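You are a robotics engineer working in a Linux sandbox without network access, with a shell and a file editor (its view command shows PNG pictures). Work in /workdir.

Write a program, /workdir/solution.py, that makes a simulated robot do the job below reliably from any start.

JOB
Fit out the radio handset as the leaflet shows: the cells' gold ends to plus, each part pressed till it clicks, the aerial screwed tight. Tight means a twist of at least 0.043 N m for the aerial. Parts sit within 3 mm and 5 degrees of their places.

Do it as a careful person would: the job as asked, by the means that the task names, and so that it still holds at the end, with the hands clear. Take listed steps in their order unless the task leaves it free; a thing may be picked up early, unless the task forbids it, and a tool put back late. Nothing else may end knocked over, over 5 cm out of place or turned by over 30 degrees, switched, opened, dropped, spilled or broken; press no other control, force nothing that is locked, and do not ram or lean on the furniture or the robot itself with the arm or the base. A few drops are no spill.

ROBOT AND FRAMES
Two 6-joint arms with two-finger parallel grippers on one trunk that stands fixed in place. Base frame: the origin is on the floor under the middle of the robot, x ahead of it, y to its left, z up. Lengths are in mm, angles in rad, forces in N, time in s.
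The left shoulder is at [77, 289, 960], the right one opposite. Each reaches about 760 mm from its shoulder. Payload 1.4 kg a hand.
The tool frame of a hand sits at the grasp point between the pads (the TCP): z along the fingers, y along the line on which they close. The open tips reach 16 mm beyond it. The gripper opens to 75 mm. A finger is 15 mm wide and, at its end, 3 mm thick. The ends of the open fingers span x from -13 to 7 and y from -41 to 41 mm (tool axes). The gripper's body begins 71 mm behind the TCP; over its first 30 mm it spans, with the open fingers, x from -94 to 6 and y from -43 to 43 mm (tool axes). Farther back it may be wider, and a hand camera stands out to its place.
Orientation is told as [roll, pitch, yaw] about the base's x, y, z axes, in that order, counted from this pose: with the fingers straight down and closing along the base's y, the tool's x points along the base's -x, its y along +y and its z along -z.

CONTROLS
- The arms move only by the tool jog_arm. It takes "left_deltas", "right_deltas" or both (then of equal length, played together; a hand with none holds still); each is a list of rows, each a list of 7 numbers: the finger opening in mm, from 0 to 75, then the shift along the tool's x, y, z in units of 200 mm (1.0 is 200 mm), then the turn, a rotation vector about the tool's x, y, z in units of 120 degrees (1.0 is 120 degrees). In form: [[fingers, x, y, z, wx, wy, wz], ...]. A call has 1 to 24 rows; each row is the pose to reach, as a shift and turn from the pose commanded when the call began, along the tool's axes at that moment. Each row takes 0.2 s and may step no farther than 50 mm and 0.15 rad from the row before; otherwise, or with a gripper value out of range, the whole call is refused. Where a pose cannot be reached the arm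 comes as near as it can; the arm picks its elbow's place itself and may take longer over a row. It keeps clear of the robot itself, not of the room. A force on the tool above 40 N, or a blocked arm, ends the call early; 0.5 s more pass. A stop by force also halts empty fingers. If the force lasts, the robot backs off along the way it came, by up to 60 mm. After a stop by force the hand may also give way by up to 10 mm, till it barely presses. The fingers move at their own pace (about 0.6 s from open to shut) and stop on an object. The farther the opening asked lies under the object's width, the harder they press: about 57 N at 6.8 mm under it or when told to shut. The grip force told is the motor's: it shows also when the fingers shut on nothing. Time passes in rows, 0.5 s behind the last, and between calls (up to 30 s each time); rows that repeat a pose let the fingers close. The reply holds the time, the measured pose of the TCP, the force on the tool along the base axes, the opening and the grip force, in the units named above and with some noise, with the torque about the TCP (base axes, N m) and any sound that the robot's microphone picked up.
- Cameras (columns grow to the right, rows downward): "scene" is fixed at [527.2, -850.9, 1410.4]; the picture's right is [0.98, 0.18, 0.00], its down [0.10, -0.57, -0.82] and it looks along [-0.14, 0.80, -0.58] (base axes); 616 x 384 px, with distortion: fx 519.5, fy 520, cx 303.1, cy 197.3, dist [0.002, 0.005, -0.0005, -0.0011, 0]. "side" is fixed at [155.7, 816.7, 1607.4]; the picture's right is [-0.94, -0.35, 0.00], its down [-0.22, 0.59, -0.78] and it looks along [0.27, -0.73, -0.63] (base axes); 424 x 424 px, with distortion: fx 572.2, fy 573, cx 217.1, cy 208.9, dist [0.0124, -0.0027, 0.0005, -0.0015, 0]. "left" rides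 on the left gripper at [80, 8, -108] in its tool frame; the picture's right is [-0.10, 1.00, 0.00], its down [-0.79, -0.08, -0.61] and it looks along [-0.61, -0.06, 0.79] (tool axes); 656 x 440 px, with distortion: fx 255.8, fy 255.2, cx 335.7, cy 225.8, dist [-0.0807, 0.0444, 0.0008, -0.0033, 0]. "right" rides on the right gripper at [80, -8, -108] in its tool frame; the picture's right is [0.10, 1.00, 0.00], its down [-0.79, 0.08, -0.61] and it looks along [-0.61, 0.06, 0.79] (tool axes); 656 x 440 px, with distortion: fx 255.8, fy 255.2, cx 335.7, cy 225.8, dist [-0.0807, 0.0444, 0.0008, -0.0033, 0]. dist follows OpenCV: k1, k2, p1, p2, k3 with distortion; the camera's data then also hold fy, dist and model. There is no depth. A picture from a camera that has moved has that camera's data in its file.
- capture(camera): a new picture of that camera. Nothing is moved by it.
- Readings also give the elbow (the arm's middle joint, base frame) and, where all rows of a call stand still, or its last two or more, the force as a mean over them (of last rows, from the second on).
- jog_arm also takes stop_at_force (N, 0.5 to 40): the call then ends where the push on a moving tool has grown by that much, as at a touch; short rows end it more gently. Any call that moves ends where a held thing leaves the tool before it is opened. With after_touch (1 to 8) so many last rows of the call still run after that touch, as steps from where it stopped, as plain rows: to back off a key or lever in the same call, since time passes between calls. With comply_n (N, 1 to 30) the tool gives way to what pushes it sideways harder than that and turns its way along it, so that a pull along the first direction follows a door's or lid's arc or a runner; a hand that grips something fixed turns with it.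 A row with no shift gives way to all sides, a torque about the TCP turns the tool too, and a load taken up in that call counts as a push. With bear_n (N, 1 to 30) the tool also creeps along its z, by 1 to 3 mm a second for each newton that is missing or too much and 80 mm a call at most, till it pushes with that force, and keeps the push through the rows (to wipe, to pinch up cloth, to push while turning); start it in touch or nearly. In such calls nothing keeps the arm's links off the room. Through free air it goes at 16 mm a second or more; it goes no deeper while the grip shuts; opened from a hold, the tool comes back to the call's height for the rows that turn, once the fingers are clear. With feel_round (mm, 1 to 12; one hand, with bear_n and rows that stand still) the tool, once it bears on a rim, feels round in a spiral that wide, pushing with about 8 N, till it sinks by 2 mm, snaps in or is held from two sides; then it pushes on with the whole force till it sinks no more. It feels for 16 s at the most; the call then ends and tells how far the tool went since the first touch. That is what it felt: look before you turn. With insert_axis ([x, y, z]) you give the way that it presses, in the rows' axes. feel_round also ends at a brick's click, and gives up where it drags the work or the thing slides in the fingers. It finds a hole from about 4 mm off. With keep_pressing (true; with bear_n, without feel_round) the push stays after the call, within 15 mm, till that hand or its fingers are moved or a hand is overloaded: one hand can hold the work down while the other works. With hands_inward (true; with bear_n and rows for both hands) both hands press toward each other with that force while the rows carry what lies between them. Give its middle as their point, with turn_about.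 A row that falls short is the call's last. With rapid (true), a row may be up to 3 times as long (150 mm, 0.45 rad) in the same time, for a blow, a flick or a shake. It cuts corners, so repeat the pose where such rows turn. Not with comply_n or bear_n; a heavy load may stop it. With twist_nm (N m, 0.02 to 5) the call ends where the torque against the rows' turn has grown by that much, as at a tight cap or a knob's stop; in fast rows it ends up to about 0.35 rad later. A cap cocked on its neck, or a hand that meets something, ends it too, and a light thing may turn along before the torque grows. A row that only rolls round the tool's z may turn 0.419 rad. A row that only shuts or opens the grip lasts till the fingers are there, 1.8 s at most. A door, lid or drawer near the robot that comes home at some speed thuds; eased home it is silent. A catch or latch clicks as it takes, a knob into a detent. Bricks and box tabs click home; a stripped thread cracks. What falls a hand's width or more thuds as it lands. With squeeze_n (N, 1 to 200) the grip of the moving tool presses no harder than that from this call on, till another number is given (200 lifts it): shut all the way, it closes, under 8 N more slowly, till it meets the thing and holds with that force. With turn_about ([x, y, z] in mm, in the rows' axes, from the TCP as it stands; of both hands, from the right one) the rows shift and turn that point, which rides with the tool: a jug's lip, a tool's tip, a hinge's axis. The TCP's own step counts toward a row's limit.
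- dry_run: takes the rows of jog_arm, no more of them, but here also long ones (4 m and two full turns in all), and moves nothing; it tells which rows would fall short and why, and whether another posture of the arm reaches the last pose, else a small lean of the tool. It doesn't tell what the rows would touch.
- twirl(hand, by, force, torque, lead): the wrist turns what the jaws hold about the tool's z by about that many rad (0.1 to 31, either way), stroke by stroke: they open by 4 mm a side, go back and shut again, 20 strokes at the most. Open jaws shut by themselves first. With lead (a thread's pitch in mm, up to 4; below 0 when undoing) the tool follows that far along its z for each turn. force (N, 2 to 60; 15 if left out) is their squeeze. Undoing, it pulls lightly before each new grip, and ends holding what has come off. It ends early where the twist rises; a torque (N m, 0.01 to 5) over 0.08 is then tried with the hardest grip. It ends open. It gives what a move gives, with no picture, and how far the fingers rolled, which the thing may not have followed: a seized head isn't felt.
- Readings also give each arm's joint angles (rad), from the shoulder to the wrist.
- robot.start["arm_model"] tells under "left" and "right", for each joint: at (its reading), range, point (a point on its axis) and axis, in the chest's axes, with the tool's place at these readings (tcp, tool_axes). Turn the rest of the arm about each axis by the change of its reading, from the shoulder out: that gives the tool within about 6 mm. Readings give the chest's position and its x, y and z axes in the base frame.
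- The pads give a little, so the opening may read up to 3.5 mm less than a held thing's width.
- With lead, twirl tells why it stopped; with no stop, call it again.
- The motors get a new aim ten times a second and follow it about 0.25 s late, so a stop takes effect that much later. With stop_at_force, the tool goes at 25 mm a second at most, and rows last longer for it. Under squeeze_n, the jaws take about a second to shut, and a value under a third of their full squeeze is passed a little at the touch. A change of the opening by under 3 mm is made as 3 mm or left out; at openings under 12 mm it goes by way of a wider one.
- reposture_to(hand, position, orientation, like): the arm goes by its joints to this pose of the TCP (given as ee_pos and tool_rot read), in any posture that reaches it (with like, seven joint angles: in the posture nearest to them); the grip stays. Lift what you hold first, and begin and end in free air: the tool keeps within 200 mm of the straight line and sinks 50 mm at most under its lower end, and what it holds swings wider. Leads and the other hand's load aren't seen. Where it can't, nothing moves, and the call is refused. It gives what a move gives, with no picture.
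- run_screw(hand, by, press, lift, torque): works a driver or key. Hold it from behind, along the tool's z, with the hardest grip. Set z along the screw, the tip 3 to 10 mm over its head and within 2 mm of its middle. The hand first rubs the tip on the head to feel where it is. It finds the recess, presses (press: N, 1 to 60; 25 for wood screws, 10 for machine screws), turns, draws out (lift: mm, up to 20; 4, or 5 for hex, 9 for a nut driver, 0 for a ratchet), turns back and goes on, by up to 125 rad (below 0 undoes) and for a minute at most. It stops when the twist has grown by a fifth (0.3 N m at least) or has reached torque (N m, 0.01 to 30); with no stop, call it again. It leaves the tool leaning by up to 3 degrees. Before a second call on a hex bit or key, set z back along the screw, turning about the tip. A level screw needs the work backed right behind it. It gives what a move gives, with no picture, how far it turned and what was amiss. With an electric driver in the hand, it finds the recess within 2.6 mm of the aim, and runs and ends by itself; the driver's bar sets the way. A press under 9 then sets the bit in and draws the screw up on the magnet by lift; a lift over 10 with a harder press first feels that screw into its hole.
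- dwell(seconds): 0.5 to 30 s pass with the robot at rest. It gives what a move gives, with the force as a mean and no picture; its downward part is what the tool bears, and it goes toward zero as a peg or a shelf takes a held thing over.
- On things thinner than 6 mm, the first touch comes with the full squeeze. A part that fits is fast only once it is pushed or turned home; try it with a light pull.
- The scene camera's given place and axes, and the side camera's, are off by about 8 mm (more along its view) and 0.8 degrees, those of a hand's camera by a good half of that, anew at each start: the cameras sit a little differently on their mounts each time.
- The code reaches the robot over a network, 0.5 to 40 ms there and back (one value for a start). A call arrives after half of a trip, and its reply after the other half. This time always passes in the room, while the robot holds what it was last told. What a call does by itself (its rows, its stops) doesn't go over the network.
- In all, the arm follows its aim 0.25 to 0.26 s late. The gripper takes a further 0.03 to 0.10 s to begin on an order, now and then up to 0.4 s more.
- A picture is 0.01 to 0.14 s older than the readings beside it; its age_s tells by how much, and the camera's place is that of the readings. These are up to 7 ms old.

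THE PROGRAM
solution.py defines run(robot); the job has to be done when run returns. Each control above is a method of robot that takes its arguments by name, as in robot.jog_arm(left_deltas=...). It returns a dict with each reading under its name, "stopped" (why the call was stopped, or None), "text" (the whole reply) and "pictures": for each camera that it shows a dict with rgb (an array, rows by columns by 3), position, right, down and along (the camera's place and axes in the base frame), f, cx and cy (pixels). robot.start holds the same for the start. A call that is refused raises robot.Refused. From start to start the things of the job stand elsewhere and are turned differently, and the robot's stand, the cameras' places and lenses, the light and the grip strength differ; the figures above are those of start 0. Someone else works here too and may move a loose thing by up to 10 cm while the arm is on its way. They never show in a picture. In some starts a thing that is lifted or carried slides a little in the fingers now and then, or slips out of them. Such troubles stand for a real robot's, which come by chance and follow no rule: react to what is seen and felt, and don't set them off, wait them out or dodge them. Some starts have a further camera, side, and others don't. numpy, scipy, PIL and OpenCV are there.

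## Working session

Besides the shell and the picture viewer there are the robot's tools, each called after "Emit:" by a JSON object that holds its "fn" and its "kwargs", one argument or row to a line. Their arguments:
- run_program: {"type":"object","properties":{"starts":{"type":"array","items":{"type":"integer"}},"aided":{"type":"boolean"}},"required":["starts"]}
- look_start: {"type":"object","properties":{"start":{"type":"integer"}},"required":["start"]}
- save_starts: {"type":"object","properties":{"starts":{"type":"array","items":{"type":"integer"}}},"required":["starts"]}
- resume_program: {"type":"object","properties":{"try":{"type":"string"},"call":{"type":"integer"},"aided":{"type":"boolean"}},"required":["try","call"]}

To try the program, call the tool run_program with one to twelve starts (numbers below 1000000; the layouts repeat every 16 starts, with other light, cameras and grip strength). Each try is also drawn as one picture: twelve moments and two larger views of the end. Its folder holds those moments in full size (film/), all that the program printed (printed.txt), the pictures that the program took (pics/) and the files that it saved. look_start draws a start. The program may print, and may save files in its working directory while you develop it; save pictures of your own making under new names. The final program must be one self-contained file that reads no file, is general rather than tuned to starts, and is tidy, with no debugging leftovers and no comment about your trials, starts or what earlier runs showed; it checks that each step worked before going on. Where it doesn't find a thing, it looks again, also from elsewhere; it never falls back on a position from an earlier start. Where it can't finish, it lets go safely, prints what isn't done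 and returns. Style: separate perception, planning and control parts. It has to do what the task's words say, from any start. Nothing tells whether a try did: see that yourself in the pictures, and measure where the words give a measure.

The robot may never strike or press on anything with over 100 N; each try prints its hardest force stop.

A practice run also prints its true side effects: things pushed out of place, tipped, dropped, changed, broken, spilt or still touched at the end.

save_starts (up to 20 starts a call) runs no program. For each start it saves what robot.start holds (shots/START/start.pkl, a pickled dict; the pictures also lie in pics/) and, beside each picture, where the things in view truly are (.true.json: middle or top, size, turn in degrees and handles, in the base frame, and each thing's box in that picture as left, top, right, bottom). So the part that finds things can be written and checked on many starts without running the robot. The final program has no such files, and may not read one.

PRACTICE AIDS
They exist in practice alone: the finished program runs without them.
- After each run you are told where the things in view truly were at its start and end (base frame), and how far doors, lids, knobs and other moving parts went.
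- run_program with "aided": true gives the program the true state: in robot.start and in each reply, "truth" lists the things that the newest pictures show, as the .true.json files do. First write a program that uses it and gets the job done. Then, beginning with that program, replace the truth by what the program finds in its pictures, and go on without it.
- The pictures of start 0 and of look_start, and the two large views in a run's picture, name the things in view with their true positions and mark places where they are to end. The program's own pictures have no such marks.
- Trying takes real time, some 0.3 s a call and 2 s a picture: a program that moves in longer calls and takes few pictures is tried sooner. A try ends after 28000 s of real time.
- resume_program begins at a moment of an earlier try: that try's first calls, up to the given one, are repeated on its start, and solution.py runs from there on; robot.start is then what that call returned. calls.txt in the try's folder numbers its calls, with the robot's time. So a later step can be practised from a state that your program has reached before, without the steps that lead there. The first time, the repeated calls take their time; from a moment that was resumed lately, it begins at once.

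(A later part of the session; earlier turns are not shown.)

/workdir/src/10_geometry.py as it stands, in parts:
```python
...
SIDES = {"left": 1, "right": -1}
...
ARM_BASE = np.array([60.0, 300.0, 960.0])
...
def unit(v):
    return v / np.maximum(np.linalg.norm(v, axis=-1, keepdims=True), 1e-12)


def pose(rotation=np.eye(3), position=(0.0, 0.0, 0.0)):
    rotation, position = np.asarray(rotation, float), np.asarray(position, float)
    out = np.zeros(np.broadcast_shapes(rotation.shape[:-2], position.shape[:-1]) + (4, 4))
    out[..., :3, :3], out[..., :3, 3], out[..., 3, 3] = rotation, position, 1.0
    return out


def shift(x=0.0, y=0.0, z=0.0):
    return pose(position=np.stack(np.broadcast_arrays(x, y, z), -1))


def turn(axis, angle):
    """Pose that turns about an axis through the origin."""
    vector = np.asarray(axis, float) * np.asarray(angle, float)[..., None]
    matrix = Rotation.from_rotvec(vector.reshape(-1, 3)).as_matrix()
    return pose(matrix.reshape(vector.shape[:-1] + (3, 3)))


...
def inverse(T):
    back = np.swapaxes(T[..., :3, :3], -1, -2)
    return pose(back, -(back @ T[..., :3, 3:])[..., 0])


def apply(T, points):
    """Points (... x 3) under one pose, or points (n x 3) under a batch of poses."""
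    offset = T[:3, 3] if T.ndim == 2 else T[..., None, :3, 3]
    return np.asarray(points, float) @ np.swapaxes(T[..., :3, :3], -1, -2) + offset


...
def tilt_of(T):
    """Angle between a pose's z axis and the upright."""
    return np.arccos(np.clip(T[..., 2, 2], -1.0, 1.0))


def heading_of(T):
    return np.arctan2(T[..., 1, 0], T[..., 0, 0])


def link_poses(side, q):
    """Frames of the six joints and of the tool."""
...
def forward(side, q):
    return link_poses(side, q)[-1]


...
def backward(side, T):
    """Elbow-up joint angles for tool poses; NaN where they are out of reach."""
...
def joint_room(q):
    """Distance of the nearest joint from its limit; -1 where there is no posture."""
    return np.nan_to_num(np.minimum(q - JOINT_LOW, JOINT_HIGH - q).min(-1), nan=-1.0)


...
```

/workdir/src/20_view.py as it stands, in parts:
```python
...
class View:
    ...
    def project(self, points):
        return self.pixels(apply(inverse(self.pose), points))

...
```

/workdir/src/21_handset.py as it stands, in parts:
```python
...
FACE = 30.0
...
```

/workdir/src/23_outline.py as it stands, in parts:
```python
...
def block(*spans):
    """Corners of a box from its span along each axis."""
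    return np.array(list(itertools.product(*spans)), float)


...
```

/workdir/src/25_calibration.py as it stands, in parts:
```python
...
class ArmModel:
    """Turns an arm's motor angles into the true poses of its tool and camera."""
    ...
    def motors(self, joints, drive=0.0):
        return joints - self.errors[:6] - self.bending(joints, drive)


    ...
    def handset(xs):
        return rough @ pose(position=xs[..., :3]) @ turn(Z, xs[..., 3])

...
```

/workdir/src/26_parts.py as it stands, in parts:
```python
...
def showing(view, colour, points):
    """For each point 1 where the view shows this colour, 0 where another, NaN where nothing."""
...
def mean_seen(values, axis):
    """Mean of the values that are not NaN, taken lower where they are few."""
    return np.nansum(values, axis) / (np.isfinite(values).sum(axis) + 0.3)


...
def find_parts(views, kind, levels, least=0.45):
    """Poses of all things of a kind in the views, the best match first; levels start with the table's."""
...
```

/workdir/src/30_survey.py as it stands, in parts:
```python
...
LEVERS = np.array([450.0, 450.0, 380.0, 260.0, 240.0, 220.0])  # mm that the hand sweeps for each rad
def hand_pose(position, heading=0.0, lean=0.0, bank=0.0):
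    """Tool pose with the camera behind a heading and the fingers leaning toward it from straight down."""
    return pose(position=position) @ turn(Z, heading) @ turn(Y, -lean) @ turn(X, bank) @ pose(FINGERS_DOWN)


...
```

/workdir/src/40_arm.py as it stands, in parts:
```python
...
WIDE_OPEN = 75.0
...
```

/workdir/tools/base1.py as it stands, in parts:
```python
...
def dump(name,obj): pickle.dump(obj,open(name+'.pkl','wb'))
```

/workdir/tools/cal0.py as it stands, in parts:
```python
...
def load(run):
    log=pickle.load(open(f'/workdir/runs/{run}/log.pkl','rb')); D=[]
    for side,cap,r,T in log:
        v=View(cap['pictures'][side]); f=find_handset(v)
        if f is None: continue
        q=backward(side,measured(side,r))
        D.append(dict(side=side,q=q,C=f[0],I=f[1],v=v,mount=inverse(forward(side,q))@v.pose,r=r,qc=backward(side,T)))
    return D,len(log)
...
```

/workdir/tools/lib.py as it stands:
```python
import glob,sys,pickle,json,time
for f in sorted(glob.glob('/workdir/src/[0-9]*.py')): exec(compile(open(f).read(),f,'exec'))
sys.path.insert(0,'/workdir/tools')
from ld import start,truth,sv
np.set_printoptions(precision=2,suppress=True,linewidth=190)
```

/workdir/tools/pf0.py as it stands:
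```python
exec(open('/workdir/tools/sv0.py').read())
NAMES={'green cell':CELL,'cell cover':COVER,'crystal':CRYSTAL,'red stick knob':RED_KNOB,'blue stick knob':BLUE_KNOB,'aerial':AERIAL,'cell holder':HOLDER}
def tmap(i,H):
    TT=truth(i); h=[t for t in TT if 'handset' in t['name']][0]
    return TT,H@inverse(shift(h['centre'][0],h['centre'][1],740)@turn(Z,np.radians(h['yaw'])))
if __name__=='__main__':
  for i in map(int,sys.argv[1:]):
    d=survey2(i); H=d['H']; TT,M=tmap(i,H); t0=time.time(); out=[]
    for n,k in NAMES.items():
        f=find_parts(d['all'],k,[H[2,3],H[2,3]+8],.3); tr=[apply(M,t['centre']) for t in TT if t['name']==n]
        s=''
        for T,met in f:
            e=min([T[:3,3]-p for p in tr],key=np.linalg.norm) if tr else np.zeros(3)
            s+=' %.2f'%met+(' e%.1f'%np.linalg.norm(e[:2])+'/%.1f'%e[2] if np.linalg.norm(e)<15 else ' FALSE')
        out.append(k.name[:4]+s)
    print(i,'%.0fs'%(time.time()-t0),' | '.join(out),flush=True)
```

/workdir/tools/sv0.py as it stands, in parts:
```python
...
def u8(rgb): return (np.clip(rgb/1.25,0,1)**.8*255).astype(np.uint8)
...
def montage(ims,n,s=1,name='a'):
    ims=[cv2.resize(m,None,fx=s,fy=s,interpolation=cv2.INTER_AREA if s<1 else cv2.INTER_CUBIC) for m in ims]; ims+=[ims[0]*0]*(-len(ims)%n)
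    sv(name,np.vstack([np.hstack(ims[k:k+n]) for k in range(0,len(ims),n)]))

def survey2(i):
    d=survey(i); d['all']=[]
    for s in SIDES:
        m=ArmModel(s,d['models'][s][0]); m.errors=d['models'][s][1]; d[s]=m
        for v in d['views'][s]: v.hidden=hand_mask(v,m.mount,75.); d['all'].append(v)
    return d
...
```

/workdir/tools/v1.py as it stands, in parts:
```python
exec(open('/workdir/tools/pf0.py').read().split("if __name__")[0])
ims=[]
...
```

```bash
cd /workdir && cat > src/27_room.py <<'E'
# ======================================================================================
# Perception: what else stands on the table
# ======================================================================================

Box = collections.namedtuple("Box", "pose half")


def spanned(T, *spans):
    """The box with these spans along the axes of a pose."""
    spans = np.array(spans, float)
    return Box(T @ pose(position=spans.mean(1)), np.ptp(spans, axis=1) / 2)


def textured_points(views):
    """Places of the marks that two views have in common."""
    sift, matcher, marked, points = cv2.SIFT_create(700), cv2.BFMatcher(), [], [np.zeros((0, 3))]
    for view in views:
        marks, looks = sift.detectAndCompute(np.uint8(np.clip(200 * view.grey, 0, 255)), ~view.hidden)
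        if len(marks) > 2:
            marked.append((view.pose[:3, 3], unit(view.rays([m.pt for m in marks]) @ view.pose[:3, :3].T), looks))
    for (eye, rays, looks), (other_eye, other_rays, other_looks) in itertools.combinations(marked, 2):
        pairs = np.array([(a.queryIdx, a.trainIdx) for a, b in matcher.knnMatch(looks, other_looks, k=2)
                          if a.distance < 0.75 * b.distance], int).reshape(-1, 2)
        u, v, base = rays[pairs[:, 0]], other_rays[pairs[:, 1]], other_eye - eye
        cosine = (u * v).sum(1)
        sine2 = np.maximum(1 - cosine ** 2, 1e-9)
        near, far = (u @ base - cosine * (v @ base)) / sine2, (cosine * (u @ base) - v @ base) / sine2
        first, second = eye + near[:, None] * u, other_eye + far[:, None] * v
        good = (sine2 > 0.03) & (np.minimum(near, far) > 80) & (near < 800) & (np.linalg.norm(first - second, axis=1) < 5)
        points.append((first + second)[good] / 2)
    return np.vstack(points)


def find_boards(views, table, rng):
    """Boxes round the leaflets that stand on the table, leaning back."""
    points = textured_points(views)
    points = points[(points[:, 2] > table + 12) & (points[:, 2] < table + 320)]
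    points = points[np.unique(np.round(points / 6), axis=0, return_index=True)[1]]
    boards = []
    while len(points) > 20 and len(boards) < 3:
        corners = points[rng.integers(len(points), size=(3, 4000))]
        normals = unit(np.cross(corners[1] - corners[0], corners[2] - corners[0]))
        near = np.abs(normals @ points.T - (normals * corners[0]).sum(1, keepdims=True)) < 4
        near = near[(near.sum(1) * (np.abs(np.abs(normals[:, 2]) - 0.55) < 0.25)).argmax()]
        middle = points[near].mean(0)
        _, extents, axes = np.linalg.svd(points[near] - middle, full_matrices=False)
        if near.sum() < 20:
            break
        normal = axes[2] * np.sign(axes[2, 2])
        if extents[1] > 15 * np.sqrt(near.sum()) and normal[2] < 0.85:
            along = unit(np.cross(Z, normal))
            up = np.cross(normal, along)
            T = pose(np.column_stack([along, up, normal]), middle + up * (table - middle[2]) / up[2])
            left, right = np.percentile((points[near] - middle) @ along, (1, 99))
            more = max(45.0, 440 - (right - left))
            boards.append(spanned(T, (left - more, right + more), (0, 340), (-80, 3)))
        points = points[np.abs((points - middle) @ normal) > 12]
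    return boards


def find_clutter(views, table, known):
    """Boxes round the low things that are not among the known boxes."""
    step = 5.0
    xs, ys = np.arange(100, 850, step), np.arange(-800, 600, step)
    grid = np.stack([*np.meshgrid(xs, ys, indexing="ij"), np.full((len(xs), len(ys)), table + 10)], -1)
    taken = 1 - np.array([showing(view, "pale", grid) for view in views])
    taken = (mean_seen(taken, 0) > 0.8) & (np.isfinite(taken).sum(0) > 2)
    for box in known:
        taken &= (np.abs(apply(inverse(box.pose), grid)) > box.half + 14).any(-1)
    labels, count = ndimage.label(ndimage.binary_opening(taken, np.ones((3, 3))))
    boxes = []
    for label in range(1, count + 1):
        middle, size, angle = cv2.minAreaRect(np.float32(grid[labels == label][:, :2]))
        if max(size) < 170:
            boxes.append(Box(shift(*middle, table + 18) @ turn(Z, np.radians(angle)), np.append(size, 28) / 2 + 4))
    return boxes


E
cat > tools/rm0.py <<'E'
exec(open('/workdir/tools/pf0.py').read().split("if __name__")[0])
def plot(boxes,col,im):
    for b in boxes:
        p=apply(b.pose,block(*[(-h,h) for h in b.half]))
        cv2.polylines(im,[cv2.convexHull(np.int32((np.c_[600-p[:,1],1000-p[:,0]])/3))],True,col,1)
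ims=[]
for i in map(int,sys.argv[2:]):
    d=survey2(i); H=d['H']; TT,M=tmap(i,H); t0=time.time(); rng=np.random.default_rng(0)
    B=find_boards(d['all'],H[2,3],rng); t1=time.time()
    known=[Box(H@shift(z=27),np.array([85,56,27.]))]+B
    for n,k in NAMES.items():
        for T,met in find_parts(d['all'],k,[H[2,3],H[2,3]+8])[:2 if k is CELL else 1]: known.append(Box(T,k.half))
    t2=time.time(); C=find_clutter(d['all'],H[2,3],known)
    print(i,'%.1f %.1f'%(t1-t0,time.time()-t2),len(C),[(b.pose@shift(y=-b.half[1],z=b.half[2]-3))[:3,3].round(0).tolist()+[round(np.degrees(tilt_of(b.pose))),round(np.degrees(heading_of(b.pose))),round(b.half[0]*2)] for b in B],[(apply(M,t['centre']).round(0).tolist(),t['size'],t['yaw']) for t in TT if 'leaflet' in t['name']])
    im=np.full((300,470,3),255,np.uint8); P=textured_points(d['all']); P=P[P[:,2]>H[2,3]+12]
    for p in P: cv2.circle(im,(int((600-p[1])/3),int((1000-p[0])/3)),0,(0,160,0))
    plot(known,(0,0,255),im); plot(C,(255,0,0),im); cv2.putText(im,str(i),(5,20),0,.7,(0,0,0)); ims.append(im)
montage(ims,4,1,sys.argv[1])
E
(python3 tools/rm0.py a 0 1 2 3 4 5 6 7 > tmp/o1 2>&1 &  python3 tools/rm0.py b 8 9 10 11 12 13 14 15 > tmp/o2 2>&1; wait); cat tmp/o1 tmp/o2; python3 -c "
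import cv2,numpy as np
cv2.imwrite('/workdir/tmp/a.png',np.vstack([cv2.imread('/workdir/tmp/%s.png'%n) for n in 'ab']))"
```

```text
0 2.9 0.2 12 [[640.0, -47.0, 740.0, 60, -92, 487], [558.0, -23.0, 740.0, 44, 101, 530], [622.0, -46.0, 740.0, 59, -92, 494]] []
1 2.5 0.2 13 [[647.0, -96.0, 740.0, 60, -88, 885], [667.0, -39.0, 740.0, 60, -87, 783], [631.0, -77.0, 740.0, 60, -88, 828]] []
2 2.4 0.2 12 [[675.0, 86.0, 737.0, 60, -40, 488], [606.0, 27.0, 737.0, 37, 61, 491], [641.0, -178.0, 737.0, 47, 134, 601]] [([743.0, 156.0, 870.0], [420.0, 193.0, 265.0], -40.0)]
3 2.6 0.2 13 [[696.0, -62.0, 738.0, 59, -91, 827], [712.0, -51.0, 738.0, 58, -91, 807], [538.0, -171.0, 738.0, 41, 93, 754]] []
4 2.4 0.2 12 [[692.0, -119.0, 742.0, 60, -89, 703], [468.0, -189.0, 742.0, 37, -70, 631], [674.0, -140.0, 742.0, 60, -89, 754]] []
5 2.1 0.2 4 [[641.0, -109.0, 738.0, 59, -91, 489], [637.0, -78.0, 738.0, 40, 144, 495], [519.0, -156.0, 738.0, 64, -47, 538]] [([742.0, -109.0, 871.0], [420.0, 193.0, 265.0], -91.0)]
6 2.4 0.2 13 [[746.0, -145.0, 737.0, 60, -87, 872], [618.0, -69.0, 737.0, 61, 98, 667], [560.0, 75.0, 737.0, 49, 82, 649]] []
7 2.5 0.2 8 [[695.0, -181.0, 739.0, 59, -87, 906], [400.0, -151.0, 739.0, 39, -88, 633], [569.0, -186.0, 739.0, 46, 105, 784]] []
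8 2.9 0.2 16 [[632.0, -182.0, 741.0, 59, -92, 923], [520.0, -36.0, 741.0, 50, 133, 496], [471.0, -7.0, 741.0, 38, -33, 493]] []
9 2.2 0.2 12 [[702.0, -108.0, 739.0, 60, -84, 669], [572.0, -21.0, 739.0, 49, -2, 561], [698.0, -260.0, 739.0, 63, -83, 928]] []
10 2.3 0.2 7 [[697.0, -82.0, 740.0, 60, -89, 486], [575.0, -103.0, 740.0, 44, 119, 558], [591.0, -256.0, 740.0, 49, -42, 553]] []
11 2.3 0.2 16 [[628.0, -87.0, 741.0, 58, -91, 769], [611.0, 41.0, 741.0, 58, -91, 489], [457.0, 132.0, 741.0, 46, 165, 647]] []
12 2.2 0.2 3 [[541.0, -64.0, 742.0, 59, -137, 491], [520.0, -55.0, 742.0, 58, -136, 520], [335.0, 31.0, 742.0, 71, 32, 648]] [([607.0, -137.0, 875.0], [420.0, 193.0, 265.0], -137.0)]
13 2.5 0.2 10 [[637.0, -149.0, 742.0, 59, -88, 899], [477.0, 194.0, 742.0, 38, -135, 562], [553.0, -127.0, 742.0, 42, 100, 731]] []
14 2.3 0.2 8 [[697.0, -137.0, 743.0, 59, -87, 669], [572.0, -228.0, 743.0, 63, 102, 757], [495.0, -40.0, 743.0, 48, 112, 757]] []
15 2.9 0.2 18 [[669.0, -96.0, 741.0, 58, -91, 763], [650.0, -63.0, 741.0, 58, -91, 689], [691.0, -140.0, 741.0, 59, -90, 824]] []
```

View /workdir/tmp/a.png

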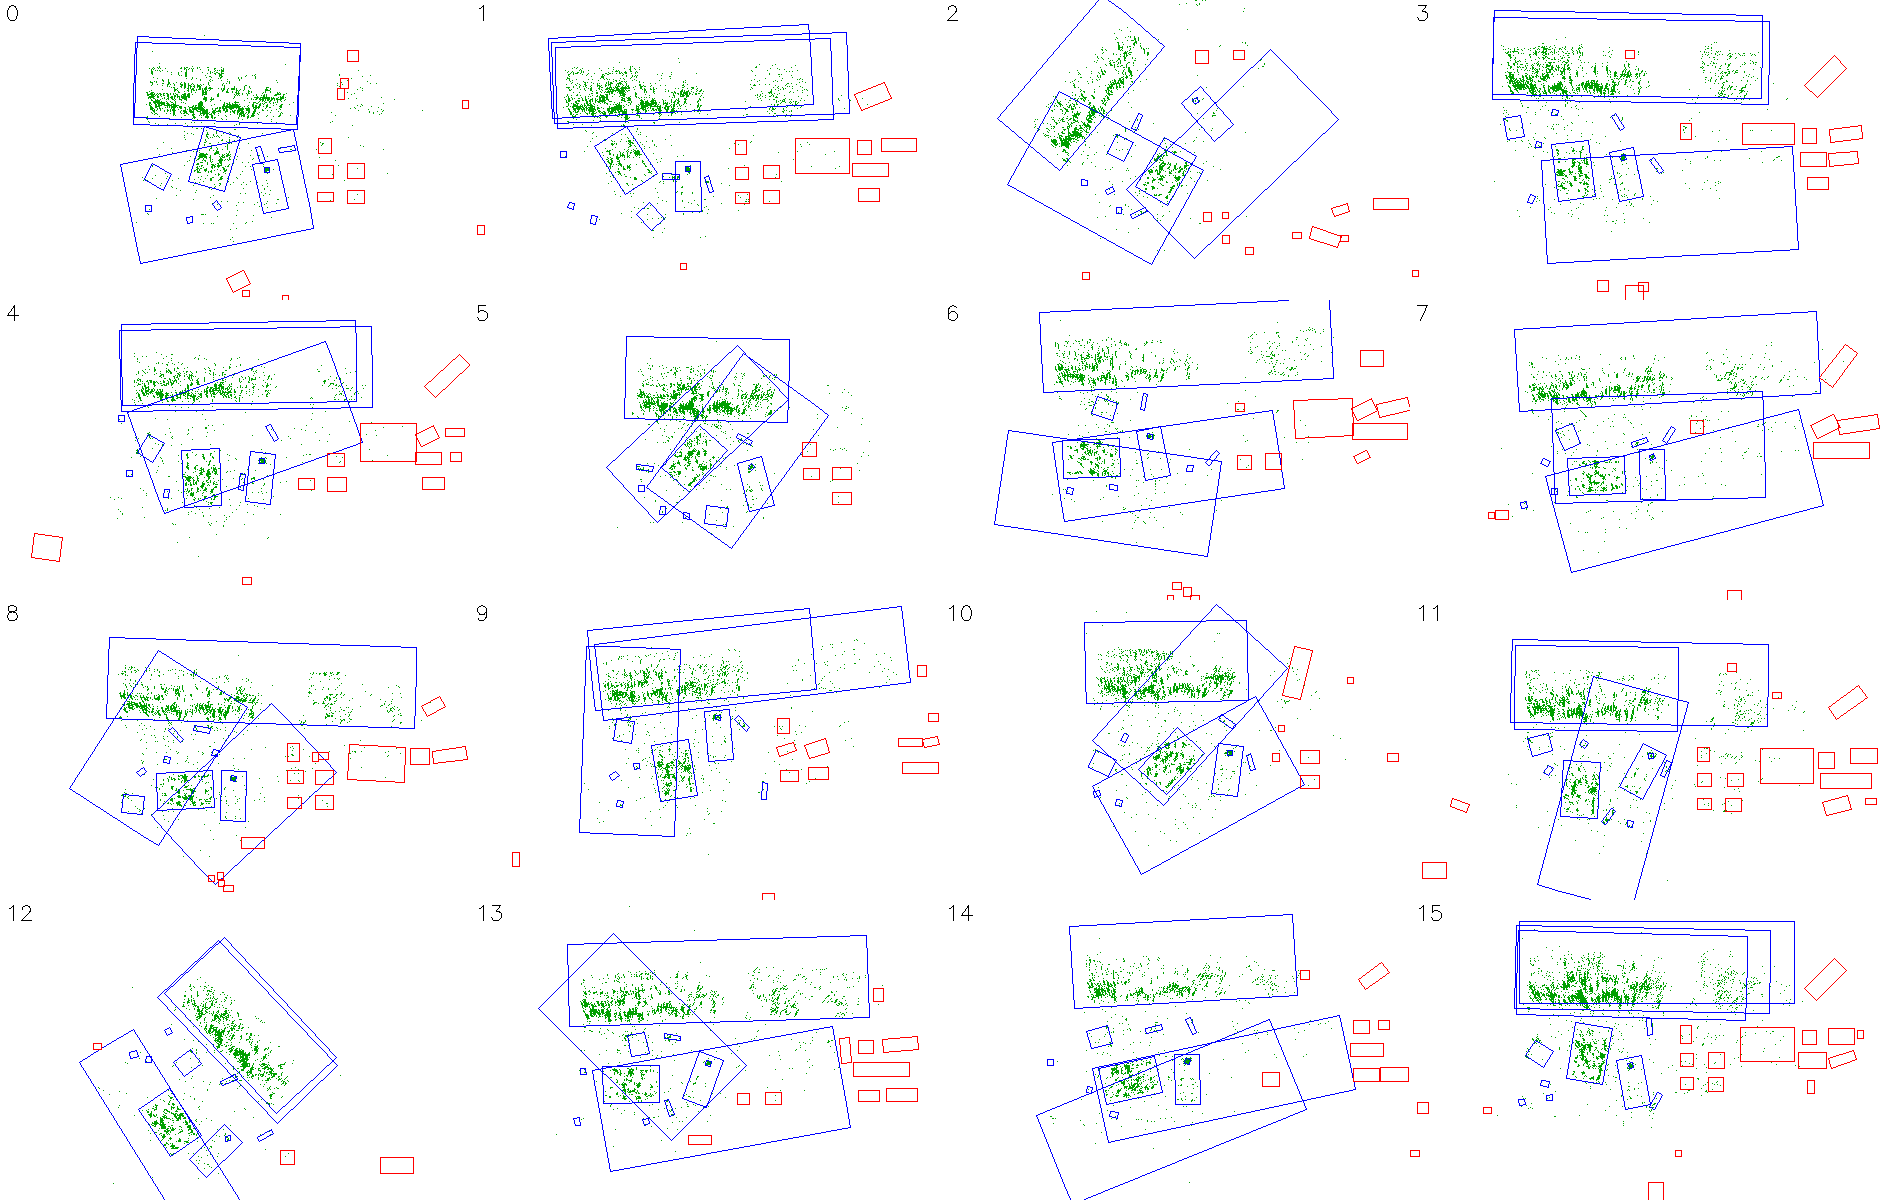

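```bash
cd /workdir && python3 - <<'E'
s=open('src/27_room.py').read()
a=s.index('def find_boards'); b=s.index('def find_clutter')
s=s[:a]+'''def find_leaflet(views, table, rng):
    """A box round the leaflet that leans back behind the parts, or None if none shows."""
    points = textured_points(views)
    points = points[(points[:, 2] > table + 12) & (points[:, 2] < table + 320)]
    points = points[np.unique(np.round(points / 6), axis=0, return_index=True)[1]]
    if len(points) < 30:
        return None
    corners = points[rng.integers(len(points), size=(3, 3000))]
    normals = unit(np.cross(corners[1] - corners[0], corners[2] - corners[0]))
    near = np.abs(normals @ points.T - (normals * corners[0]).sum(1, keepdims=True)) < 4
    support = near.sum(1) * (np.abs(normals[:, 2]) < 0.7)
    if support.max() < max(30, 0.1 * len(points)):
        return None
    near = near[support.argmax()]
    for _ in range(3):
        middle = points[near].mean(0)
        normal = np.linalg.svd(points[near] - middle, full_matrices=False)[2][2]
        near = np.abs((points - middle) @ normal) < 5
    normal = normal * np.sign(normal[2])
    along = unit(np.cross(Z, normal))
    up = np.cross(normal, along)
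    left, right = np.percentile((points[near] - middle) @ along, (1, 99))
    more = max(45.0, 440 - (right - left))
    foot = pose(np.column_stack([along, up, normal]), middle + up * (table - middle[2]) / up[2])
    return spanned(foot, (left - more, right + more), (0, 320), (-80, 3))


'''+s[b:]
open('src/27_room.py','w').write(s)
E
cat > tools/v2.py <<'E'
exec(open('/workdir/tools/sv0.py').read())
c=[]
for i in (0,2,3,4,6,13,14,12):
    d=survey2(i); H=d['H']
    for v in d['all']:
        P=apply(H,block((-32,32),(-48,6),(30,46)))
        if np.isfinite(showing(v,'black',P)).all(): c.append((np.linalg.norm(v.pose[:3,3]-P.mean(0))/cv2.Laplacian(cv2.GaussianBlur(v.grey,(0,0),.7),cv2.CV_32F).std()**.3,i,v,P))
c.sort(key=lambda x:x[0]); ims=[]
for _,i,v,P in c[:6]:
    p=v.project(P); m=(p.min(0)+p.max(0))/2; h=np.ptp(p,axis=0).max()/2+4; z=500/(2*h)
    M=np.array([[z,0,-(m[0]-h)*z],[0,z,-(m[1]-h)*z]]); ims.append(cv2.warpAffine(u8(v.rgb*2),M,(500,500),flags=cv2.INTER_CUBIC))
montage(ims,3)
E
python3 tools/v2.py
```

```text
(no output)
```

View /workdir/tmp/a.png

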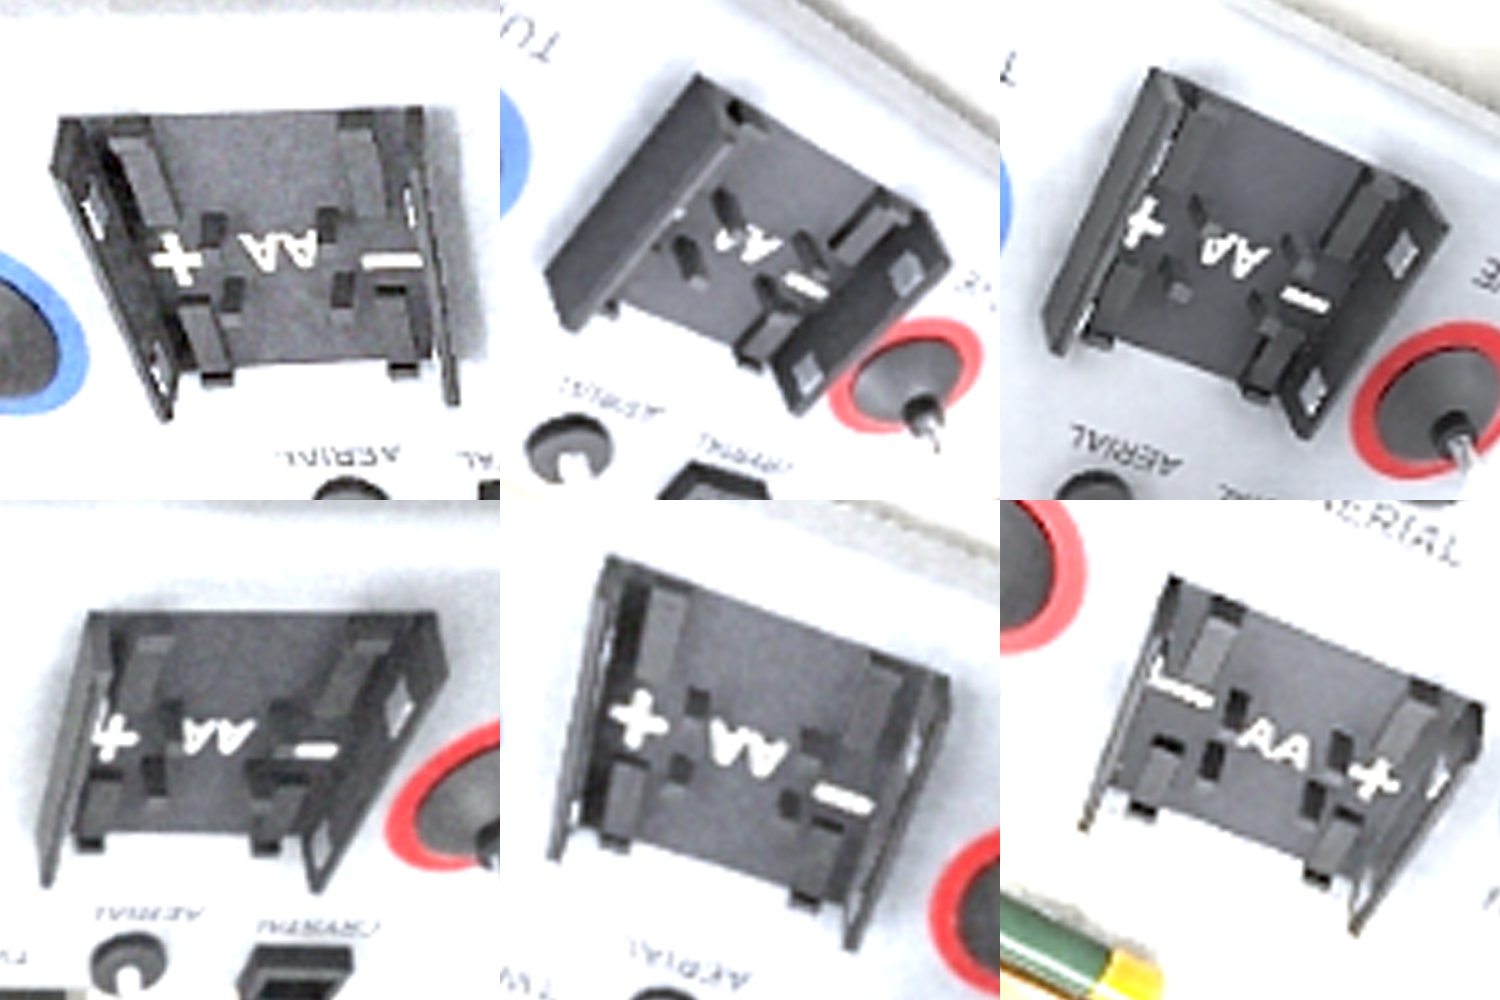

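```bash
cd /workdir && cat > src/31_clearance.py <<'E'
# ======================================================================================
# Planning: the things on the table, and how near the arm comes to them
# ======================================================================================

# spans of the solids that make up the handset
HANDSET_SOLIDS = ([((-85, 85), (-56, 56), (0, FACE)), ((-51.5, -28.5), (33.5, 48.5), (FACE, 38)),
                   ((-9, 9), (31, 49), (FACE, 34)), ((-3, 3), (37, 43), (FACE, 42))]
                  + [span for x in (-1, 1) for span in (
                      ((60 * x - 11, 60 * x + 11), (-19, 3), (FACE, 37)),
                      ((60 * x - 3, 60 * x + 3), (-11, -5), (FACE, 54)),
                      ((28 * x - 2, 28 * x + 2), (-45, 3), (FACE, 46)),
                      ((18.5 * x - 3, 18.5 * x + 3), (-46, 4), (FACE, 40)),
                      ((10 * x - 1.5, 10 * x + 1.5), (-28.5, -13.5), (FACE, 41)))])


class Part:
    """A part of the job: its seat in the handset's frame, and where it lies while it is loose."""

    def __init__(self, name, kind, seat, travel):
        self.name, self.kind, self.seat, self.travel = name, kind, seat, travel
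        self.pose, self.seated, self.fitted = None, False, False


def job_parts():
    """The parts in the leaflet's order, each with the way it travels from its seat's mouth to home."""
    return [Part("first cell", CELL, shift(0, -6, 40.5), 12.5), Part("second cell", CELL, shift(0, -36, 40.5), 12.5),
            Part("cover", COVER, shift(0, -21, 41.25), 17.0), Part("crystal", CRYSTAL, shift(-40, 41, 43), 7.0),
            Part("red knob", RED_KNOB, shift(-60, -8, 54.1), 10.0),
            Part("blue knob", BLUE_KNOB, shift(60, -8, 54.1), 10.0), Part("aerial", AERIAL, shift(0, 40, 84), 8.0)]


class World:
    """What is known about the table."""

    def __init__(self, handset):
        self.handset, self.table, self.parts = handset, handset[2, 3], job_parts()
        self.holder, self.fixtures = None, []

    @property
    def levels(self):
        return self.table, self.table + 2 * HOLDER.half[2]

    def place_of(self, part):
        return self.handset @ part.seat if part.seated else part.pose

    def boxes(self, without=None):
        boxes = [spanned(self.handset, *spans) for spans in HANDSET_SOLIDS] + self.fixtures
        if self.holder is not None:
            boxes += [Box(self.holder, HOLDER.half), spanned(self.holder, (-27, 27), (-48, 48), (0, 15))]
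        return boxes + [Box(self.place_of(part), part.kind.half) for part in self.parts
                        if part is not without and self.place_of(part) is not None]


def finger_balls():
    """Centres and radii of balls that fill the finger on the tool's +y side, y counted from its pad."""
    balls = []
    for z, count in ((13.8, 4), (10.0, 4), (5.5, 4), (0.0, 4), (-7.0, 4), (-16.0, 4), (-27.0, 4), (-41.0, 4), (-58.0, 4)):
        back, front, thick = (np.interp(-z, -FINGER[:, 0], column) for column in FINGER[:, 1:].T)
        balls += [(x, thick / 2, z, thick / 2) for x in np.linspace(back + thick / 2, front - thick / 2, count)]
    return np.array(balls)


FINGER_BALLS = finger_balls()
# the gripper's body, its motor and its camera
BODY_BALLS = np.array([(x, y, -86, 20) for x in (-8, -44, -80) for y in (-32, 0, 32)]
                      + [(-44, 0, -125, 38), (-44, 0, -166, 42), (15, 0, -130, 22), (50, 0, -128, 22), (88, 0, -118, 32)])


def hand_balls(opening):
    finger = FINGER_BALLS + (0, opening / 2, 0, 0)
    return np.vstack([finger, finger * (1, -1, 1, 1), BODY_BALLS])


def part_balls(kind):
    """Balls that fill a part, in its own frame."""
    radius = min(kind.half.min(), 8.0)
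    spots = block(*(np.linspace(radius - half, half - radius, int(half / radius + 0.5)) for half in kind.half))
    return np.column_stack([spots, np.full(len(spots), radius)])


def arm_balls(side, q, balls):
    """Centres and radii of balls that ride with the tool, and of some along the forearm."""
    frames = link_poses(side, q)
    elbow, knuckle, wrist = (frame[..., :3, 3] for frame in frames[2:5])
    links = np.stack([wrist, knuckle, (2 * knuckle + elbow) / 3, (knuckle + 2 * elbow) / 3], -2)
    return np.concatenate([apply(frames[-1], balls[:, :3]), links], -2), np.append(balls[:, 3], [45, 45, 55, 55])


def clearance(centres, radii, boxes, most=40.0):
    """For each set of balls the least distance to any of the boxes."""
    least = np.full(centres.shape[:-2], most)
    low, high = (centres - radii[:, None]).min(-2), (centres + radii[:, None]).max(-2)
    for box in boxes:
        extent = np.abs(box.pose[:3, :3]) @ box.half + most
        near = ((low < box.pose[:3, 3] + extent) & (high > box.pose[:3, 3] - extent)).all(-1)
        beyond = np.abs(apply(inverse(box.pose), centres[near])) - box.half
        distance = np.sqrt((np.maximum(beyond, 0) ** 2).sum(-1)) + np.minimum(beyond.max(-1), 0) - radii
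        least[near] = np.minimum(least[near], distance.min(-1))
    return least


def height_over(centres, radii, level):
    return (centres[..., 2] - radii).min(-1) - level


def free_path(model, start, goal, balls, world, boxes):
    """Joint angles of a low way from start to goal that keeps clear of the boxes, or None."""
    def stations(q):
        T = forward(model.side, q)
        home = unit((ARM_BASE * (1, SIDES[model.side], 1) - T[:3, 3]) * (1, 1, 0))
        steps = np.array([up * Z + back * home for up in (0, 20, 40, 65, 95, 135, 190) for back in (0, 50, 120)])
        qs = backward(model.side, pose(position=steps) @ T)
        return qs[(joint_room(model.motors(qs)) > 0.03) | (steps == 0).all(1)]

    def cost(a, b, count):
        a, b = np.broadcast_arrays(a, b)
        way = np.linspace(a, b, count, axis=-2)
        centres, radii = arm_balls(model.side, way, balls)
        gap = np.minimum(clearance(centres, radii, boxes), height_over(centres, radii, world.table))
        from_ends = np.minimum(*(np.linalg.norm((way - end) * LEVERS, axis=-1) for end in (start, goal)))
        lack = np.maximum(np.minimum(least_gap + 0.3 * from_ends, 20.0) - gap, 0).max(-1)
        rise = (centres[..., :len(balls), 2].min(-1) - world.table).mean(-1)
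        return np.linalg.norm((b - a) * LEVERS, axis=-1) * (1 + rise / 200) + 60 * lack + 1e4 * (lack > 9)

    centres, radii = arm_balls(model.side, np.array([start, goal]), balls)
    least_gap = min(clearance(centres, radii, boxes).min(), height_over(centres, radii, world.table).min())
    first, last = stations(start), stations(goal)
    count = int(np.linalg.norm((goal - start) * LEVERS) / 35) + 5
    total = cost(start, first, 6)[:, None] + cost(first[:, None], last, count) + cost(last, goal, 6)
    if total.min() > 1e4:
        return None
    i, j = np.unravel_index(total.argmin(), total.shape)
    return np.array([first[i], last[j], goal])


E
cat > src/32_holds.py <<'E'
# ======================================================================================
# Planning: how to hold a part, and by way of which resting places it gets to its seat
# ======================================================================================

# the tool's pose in the part's frame, the width between the pads, and what speaks against it
Hold = collections.namedtuple("Hold", "tool width cost")
FINGER_GAP = 6.0
RELAY_COST = 6.0
HOPELESS = 1e3


def pinches(width, headings, leans, spots, depths):
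    """Holds whose fingertips reach so many mm beyond a spot; earlier spots and depths are better."""
    return [Hold(hand_pose(spot, heading, lean) @ shift(-0.6, 0, depth - TIP), width, 0.4 * (i + j))
            for heading in np.radians(headings) for lean in np.radians(leans)
            for (i, spot), (j, depth) in itertools.product(enumerate(spots), enumerate(depths))]


def turns_about(axis, count):
    return turn(axis, np.linspace(0, 2 * np.pi, count, endpoint=False))


ANY_LEAN, SOME_LEAN = np.arange(-180, 180, 10), np.arange(-30, 51, 10)
KNOB_HOLDS = pinches(17.5, [0], ANY_LEAN, [(0, 0, 6.5)], [7, 3.5])
HOLDS = {
    CELL: pinches(14, [0, 180], SOME_LEAN, [(0, 0, 0)], [4.5, 3, 2]),
    COVER: (pinches(53.8, [0, 180], SOME_LEAN, [(0, 0, 3)], [7])
            + pinches(64.8, [90, 270], SOME_LEAN, [(0, 0, 3)], [7])),
    CRYSTAL: pinches(16, [90], np.arange(-90, 90, 7.5), [(0, 0, 6)], [4, 2, 0]),
    RED_KNOB: KNOB_HOLDS,
    BLUE_KNOB: KNOB_HOLDS,
    AERIAL: pinches(14.5, [0], np.arange(-130, 131, 10), [(0, 0, -29)], [4, 2]),
}
# the turns of a part that make no difference to it
SYMMETRIES = {
    CELL: turns_about(X, 36),
    COVER: turns_about(Z, 2),
    CRYSTAL: np.concatenate([turns_about(Z, 2), turns_about(Z, 2) @ turn(X, np.pi)]),
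    RED_KNOB: turns_about(Z, 24),
    BLUE_KNOB: turns_about(Z, 24),
    AERIAL: turns_about(Z, 24),
}


def pose_costs(model, tools, opening, world, boxes):
    """What speaks against bringing the tool down to each of these poses."""
    costs = np.full(tools.shape[:-2], HOPELESS)
    slant = np.pi - tilt_of(tools)
    usable = slant < 1.15
    q = backward(model.side, tools[usable])
    room = np.minimum(joint_room(model.motors(q)),
                      joint_room(model.motors(backward(model.side, shift(z=35) @ tools[usable]))) + 0.02)
    centres, radii = arm_balls(model.side, q[room > 0.06], hand_balls(opening))
    usable[usable], room = room > 0.06, room[room > 0.06]
    radii = radii + np.clip(0.5 * (radii - 2.5), 0, 4)
    gap = np.minimum(clearance(centres, radii, boxes, 5.0), 3 * height_over(centres, radii, world.table) + 0.5)
    costs[usable] = np.where(gap > 0, 0.1 / (room - 0.03) + 1.5 * slant[usable] ** 2 + 1.5 / (np.abs(gap) + 0.5), HOPELESS)
    return costs


def hold_costs(model, kind, places, holds, spread_by, world, boxes):
    """For each place and hold: the least cost over the part's symmetries, and the tool's pose for it."""
    tools = places[:, None, None] @ SYMMETRIES[kind] @ np.array([hold.tool for hold in holds])[:, None]
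    costs, widths = np.zeros(tools.shape[:3]), np.array([hold.width for hold in holds])
    for width in set(widths):
        opening = min(width + spread_by, WIDE_OPEN)
        costs[:, widths == width] = pose_costs(model, tools[:, widths == width], opening, world, boxes)
    best = costs.argmin(-1)
    return costs.min(-1), np.take_along_axis(tools, best[..., None, None, None], 2)[:, :, 0]


def resting_places(world, part, count=5):
    """Poses in which a part may be put down for a new grip: free spots among the other things."""
    spots = np.array([box.pose[:3, 3] for box in world.boxes()[:len(HANDSET_SOLIDS)]]
                     + [p.home for p in world.parts if p.home is not None])
    return spots
E
echo
```

```text
(no output)
```

```bash
cd /workdir && python3 - <<'E'
s=open('src/32_holds.py').read()
a=s.index('def resting_places')
s=s[:a]+'''def resting_places(world, part, count=5):
    """Poses in which a part may be put down for a new grip, on free spots between the other things."""
    kind, hull = part.kind, cv2.convexHull(np.float32(world.ground))
    (left, right), (near, far) = np.sort([hull[:, 0].min(0), hull[:, 0].max(0)], 0).T
    spots = block(np.arange(left, right, 10), np.arange(near, far, 10), (world.table + 8,))
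    spots = spots[[cv2.pointPolygonTest(hull, spot, True) > 8 for spot in spots[:, :2].tolist()]]
    size = np.array([np.linalg.norm(kind.half[:2])])
    gap = clearance(spots[:, None], size, world.boxes(without=part), 60.0)
    spots, gap = spots[gap > 14], gap[gap > 14]
    stretch = np.linalg.norm(spots[:, None, :2] - ARM_BASE[:2] * ((1, 1), (1, -1)), axis=-1)
    to_seat = np.linalg.norm(spots - (world.handset @ part.seat)[:3, 3], axis=1)
    worth = gap - 0.5 * np.maximum(stretch.max(1) - 470, 0) - 0.05 * to_seat
    chosen = []
    while len(chosen) < count and len(spots):
        chosen.append(spots[worth.argmax()])
        keep = np.linalg.norm(spots - chosen[-1], axis=1) > 55
        spots, worth = spots[keep], worth[keep]
    if kind.axis is Z:
        rests = [kind.rests[0]] + [T @ kind.rests[2] for T in turns_about(Z, 8) if kind is not AERIAL]
    else:
        headings = turn(Z, np.radians(np.arange(0, 360 if kind is CELL else 180, 22.5)))
        rests = [T @ rest for T in headings for rest in kind.rests[:2]]
    return np.array([shift(x, y, world.table) @ rest for x, y, _ in chosen for rest in rests]).reshape(-1, 4, 4)


class Route:
    """The cheapest series of grips that brings a loose part to its seat."""

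    def __init__(self, models, world, part):
        self.models, self.world, self.part = models, world, part
        self.holds, self.boxes = HOLDS[part.kind], world.boxes(without=part)
        self.hold_cost = np.array([hold.cost for hold in self.holds])
        self.seat_cost = {side: self.seating(side, self.holds)[0][0] for side in models}

    def costs(self, side, places, holds, spread_by=2 * FINGER_GAP):
        return hold_costs(self.models[side], self.part.kind, places, holds, spread_by, self.world, self.boxes)

    def seating(self, side, holds):
        """Costs and tool poses for the seat; the last few mm may be left to a later push."""
        seat = self.world.handset @ shift(z=0.25 * self.part.travel) @ self.part.seat
        costs, tools = self.costs(side, seat[None], holds, 5.0)
        return 1.5 * costs, shift(z=-0.25 * self.part.travel) @ tools

    @functools.cached_property
    def relays(self):
        """Resting places, what it costs to go on from each, and each arm's costs for each hold there."""
        places = resting_places(self.world, self.part)
        costs = {side: self.costs(side, places, self.holds)[0] for side in self.models}
        onward = np.full(len(places), HOPELESS)
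        for _ in range(3):
            onward = RELAY_COST + np.min([(costs[side] + self.hold_cost + self.finish(side, costs, onward)).min(1)
                                          for side in costs], 0)
        return places, onward, costs

    def finish(self, side, costs, onward):
        return np.minimum(self.seat_cost[side], (costs[side] + onward[:, None]).min(0, initial=HOPELESS))

    def grip(self, avoid=()):
        """Cost, arm, hold and tool pose for taking the part where it lies; None if there is no way."""
        taking = {side: self.costs(side, self.part.pose[None], self.holds) for side in self.models}
        for side, T in avoid:
            like = np.linalg.norm((taking[side][1] - T)[..., :3, :3], axis=(-2, -1)) < 0.3
            taking[side][0][like] += 2.0
        totals = {side: taking[side][0][0] + self.hold_cost + self.seat_cost[side] for side in taking}
        if min(total.min() for total in totals.values()) > RELAY_COST + 6:
            _, onward, costs = self.relays
            totals = {side: taking[side][0][0] + self.hold_cost + self.finish(side, costs, onward) for side in taking}
        side = min(totals, key=lambda side: totals[side].min())
        best = totals[side].argmin()
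        if totals[side][best] >= HOPELESS:
            return None
        return totals[side][best], side, self.holds[best], taking[side][1][0, best]

    def destination(self, side, hold):
        """Whether the part in this hold goes to its seat now, and the tool's pose; None if it can go nowhere."""
        costs, tools = self.seating(side, [hold])
        options = [(costs[0, 0], True, tools[0, 0])]
        if costs[0, 0] > RELAY_COST + 4:
            places, onward, _ = self.relays
            costs, tools = self.costs(side, places, [hold])
            options += zip(costs[:, 0] + onward, itertools.repeat(False), tools[:, 0])
        cost, *choice = min(options, key=lambda option: option[0])
        return choice if cost < HOPELESS else None


'''
open('src/32_holds.py','w').write(s)
s=open('src/31_clearance.py').read()
s=s.replace("self.holder, self.fixtures = None, []","self.holder, self.fixtures, self.ground = None, [], None")
open('src/31_clearance.py','w').write(s)
E
cat > exp/world.py <<'E'
def build_world(views,H,rng):
    w=World(H)
    for kind in dict.fromkeys(p.kind for p in w.parts):
        for p,(T,met) in zip([p for p in w.parts if p.kind is kind],find_parts(views,kind,w.levels)): p.pose=T
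    f=find_parts(views,HOLDER,w.levels); w.holder=f[0][0] if f else None
    b=find_leaflet(views,w.table,rng); w.fixtures=[b] if b else []
    w.fixtures=w.fixtures+find_clutter(views,w.table,w.boxes())
    g=[apply(H,block((-85,85),(-56,56),(0,)))]+[p.pose[:3,3] for p in w.parts if p.pose is not None]
    if f: g.append(apply(w.holder,HOLDER.points))
    w.ground=np.vstack(g)[:,:2]
    return w
E
cat >> tools/sv0.py <<'E'
exec(open('/workdir/exp/world.py').read())
import os
def world(i):
    f=f'/workdir/tmp/world{i}.pkl'
    if not os.path.exists(f):
        d=survey2(i); w=build_world(d['all'],d['H'],np.random.default_rng(0))
        pickle.dump(dict(H=d['H'],models=d['models'],parts=[p.pose for p in w.parts],holder=w.holder,fixtures=[tuple(b) for b in w.fixtures],ground=w.ground),open(f,'wb'))
    d=pickle.load(open(f,'rb')); w=World(d['H']); w.holder=d['holder']; w.fixtures=[Box(*b) for b in d['fixtures']]; w.ground=d['ground']
    for p,T in zip(w.parts,d['parts']): p.pose=T
    M={}
    for s in SIDES: M[s]=ArmModel(s,d['models'][s][0]); M[s].errors=d['models'][s][1]
    return w,M
E
cat > tools/pl0.py <<'E'
exec(open('/workdir/tools/sv0.py').read())
def lean(T): return int(round(np.degrees(np.pi-tilt_of(T))*np.sign(-T[2,0]+1e-6)))
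for i in map(int,sys.argv[1:]):
    w,M=world(i); out=[]; t0=time.time()
    for p in w.parts:
        s=p.name.split()[0][:3]+':'
        for k in range(4):
            r=Route(M,w,p); g=r.grip()
            if g is None: s+='NOGRIP'; break
            c,side,hold,T=g; dst=r.destination(side,hold)
            if dst is None: s+='NODEST'; break
            s+=' %.0f%s%d>%d'%(c,side[0].upper(),lean(T),lean(dst[1]))
            balls=np.vstack([hand_balls(hold.width),np.c_[apply(inverse(T)@p.pose,part_balls(p.kind)[:,:3]),part_balls(p.kind)[:,3]]])
            path=free_path(M[side],backward(side,shift(z=30)@T),backward(side,shift(z=30)@dst[1]),balls,w,w.boxes(p))
            if path is None: s+='NOPATH'
            if dst[0]: break
            p.pose=dst[1]@inverse(hold.tool)
        p.seated=True; out.append(s)
    print(i,'%.0fs'%(time.time()-t0),' | '.join(out),flush=True)
E
(python3 tools/pl0.py 0 1 2 3 4 5 6 7 > tmp/o1 2>&1 &  python3 tools/pl0.py 8 9 10 11 12 13 14 15 > tmp/o2 2>&1; wait); cat tmp/o1 tmp/o2
```

```text
0 1s fir:NOGRIP | sec:NOGRIP | cov:NOGRIP | cry:NOGRIP | red: 1R10>10 | blu:NOGRIP | aer:NOGRIP
1 2s fir:NOGRIP | sec:NOGRIP | cov:NOGRIP | cry:NOGRIP | red:NOGRIP | blu:NOGRIP | aer:NOGRIP
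2 1s fir:NOGRIP | sec:NOGRIP | cov:NOGRIP | cry:NOGRIP | red: 3L40>40 | blu: 1R0>0 | aer:NOGRIP
3 0s fir:NOGRIP | sec:NOGRIP | cov:NOGRIP | cry: 5L45>-45 | red:NOGRIP | blu:NOGRIP | aer:NOGRIP
4 4s fir:NOGRIP | sec:NOGRIP | cov:NOGRIP | cry:NOGRIP | red:NOGRIP | blu: 2L30>30 | aer:NOGRIP
5 2s fir:NOGRIP | sec:NOGRIP | cov:NOGRIP | cry:NOGRIP | red:NOGRIP | blu: 2R20>20 | aer:NOGRIP
6 0s fir:NOGRIP | sec:NOGRIP | cov:NOGRIP | cry:NOGRIP | red:NOGRIP | blu:NOGRIP | aer:NOGRIP
7 4s fir:NOGRIP | sec:NOGRIP | cov:NOGRIP | cry:NOGRIP | red:NOGRIP | blu:NOGRIP | aer: 2R30>30
8 0s fir:NOGRIP | sec:NOGRIP | cov:NOGRIP | cry:NOGRIP | red:NOGRIP | blu:NOGRIP | aer:NOGRIP
9 0s fir:NOGRIP | sec:NOGRIP | cov:NOGRIP | cry:NOGRIP | red:NOGRIP | blu:NOGRIP | aer:NOGRIP
10 0s fir:NOGRIP | sec:NOGRIP | cov:NOGRIP | cry:NOGRIP | red:NOGRIP | blu:NOGRIP | aer:NOGRIP
11 0s fir:NOGRIP | sec:NOGRIP | cov:NOGRIP | cry:NOGRIP | red:NOGRIP | blu:NOGRIP | aer:NOGRIP
12 1s fir: 5R-1>10 | sec: 4R30>31 | cov:NOGRIP | cry:NOGRIP | red:NOGRIP | blu:NOGRIP | aer:NOGRIP
13 3s fir: 3R21>22 | sec:NOGRIP | cov:NOGRIP | cry: 12L0>0 5L-30>60 | red:NOGRIP | blu: 1L0>0 | aer:NOGRIP
14 3s fir:NOGRIP | sec:NOGRIP | cov:NOGRIP | cry:NOGRIP | red: 1L0>0 | blu:NOGRIP | aer:NOGRIP
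15 3s fir:NOGRIP | sec:NOGRIP | cov:NOGRIP | cry:NOGRIP | red:NOGRIP | blu: 1L10>10 | aer:NOGRIP
```

```bash
cd /workdir && cat > tools/pl1.py <<'E'
exec(open('/workdir/tools/sv0.py').read())
w,M=world(4); p=w.parts[2]; print(p.pose,w.table); r=Route(M,w,p); print(r.seat_cost)
h=r.holds[3]; T=p.pose@h.tool; print(T); q=backward('left',T); print(q,joint_room(q))
T=w.handset@p.seat@h.tool; q=backward('left',T); print(T,q,joint_room(M['left'].motors(q)))
c,rad=arm_balls('left',q[None],hand_balls(60)); print([clearance(c,rad,[b]) for b in r.boxes],height_over(c,rad,w.table))
E
python3 tools/pl1.py
```

```text
[[ -0.85  -0.53   0.   555.09]
 [  0.53  -0.85  -0.   147.82]
 [  0.    -0.     1.   753.11]
 [  0.     0.     0.     1.  ]] 741.5930283369917
{'left': array([1500., 1500., 1500., 1500., 1500., 1500., 1500., 1500., 1500., 1500., 1500., 1500., 1500., 1500., 1500., 1500., 1500., 1500., 1500., 1500., 1500., 1500., 1500., 1500., 1500., 1500.,
       1500., 1500., 1500., 1500., 1500., 1500., 1500., 1500., 1500., 1500.]), 'right': array([1500., 1500., 1500., 1500., 1500., 1500., 1500., 1500., 1500., 1500., 1500., 1500., 1500., 1500., 1500., 1500., 1500., 1500., 1500., 1500., 1500., 1500., 1500., 1500., 1500., 1500.,
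       1500., 1500., 1500., 1500., 1500., 1500., 1500., 1500., 1500., 1500.])}
[[  0.85  -0.53  -0.   554.61]
 [ -0.53  -0.85   0.   148.11]
 [ -0.    -0.    -1.   764.41]
 [  0.     0.     0.     1.  ]]
[0.27 1.   1.2  0.94 1.57 2.86] -0.7962122827145679
[[ -1.    -0.05   0.   467.85]
 [ -0.05   1.     0.   -26.29]
 [  0.     0.    -1.   794.14]
 [  0.     0.     0.     1.  ]] [0.62  nan  nan  nan 1.57 0.67] -1.0
[array([40.]), array([40.]), array([40.]), array([40.]), array([40.]), array([40.]), array([40.]), array([40.]), array([40.]), array([40.]), array([40.]), array([40.]), array([40.]), array([40.]), array([40.]), array([40.]), array([40.]), array([40.]), array([40.]), array([40.]), array([40.]), array([40.]), array([40.]), array([40.]), array([40.]), array([40.]), array([40.]), array([40.]), array([40.]), array([40.]), array([40.]), array([40.]), array([40.]), array([40.]), array([40.]), array([40.])] [nan]
```

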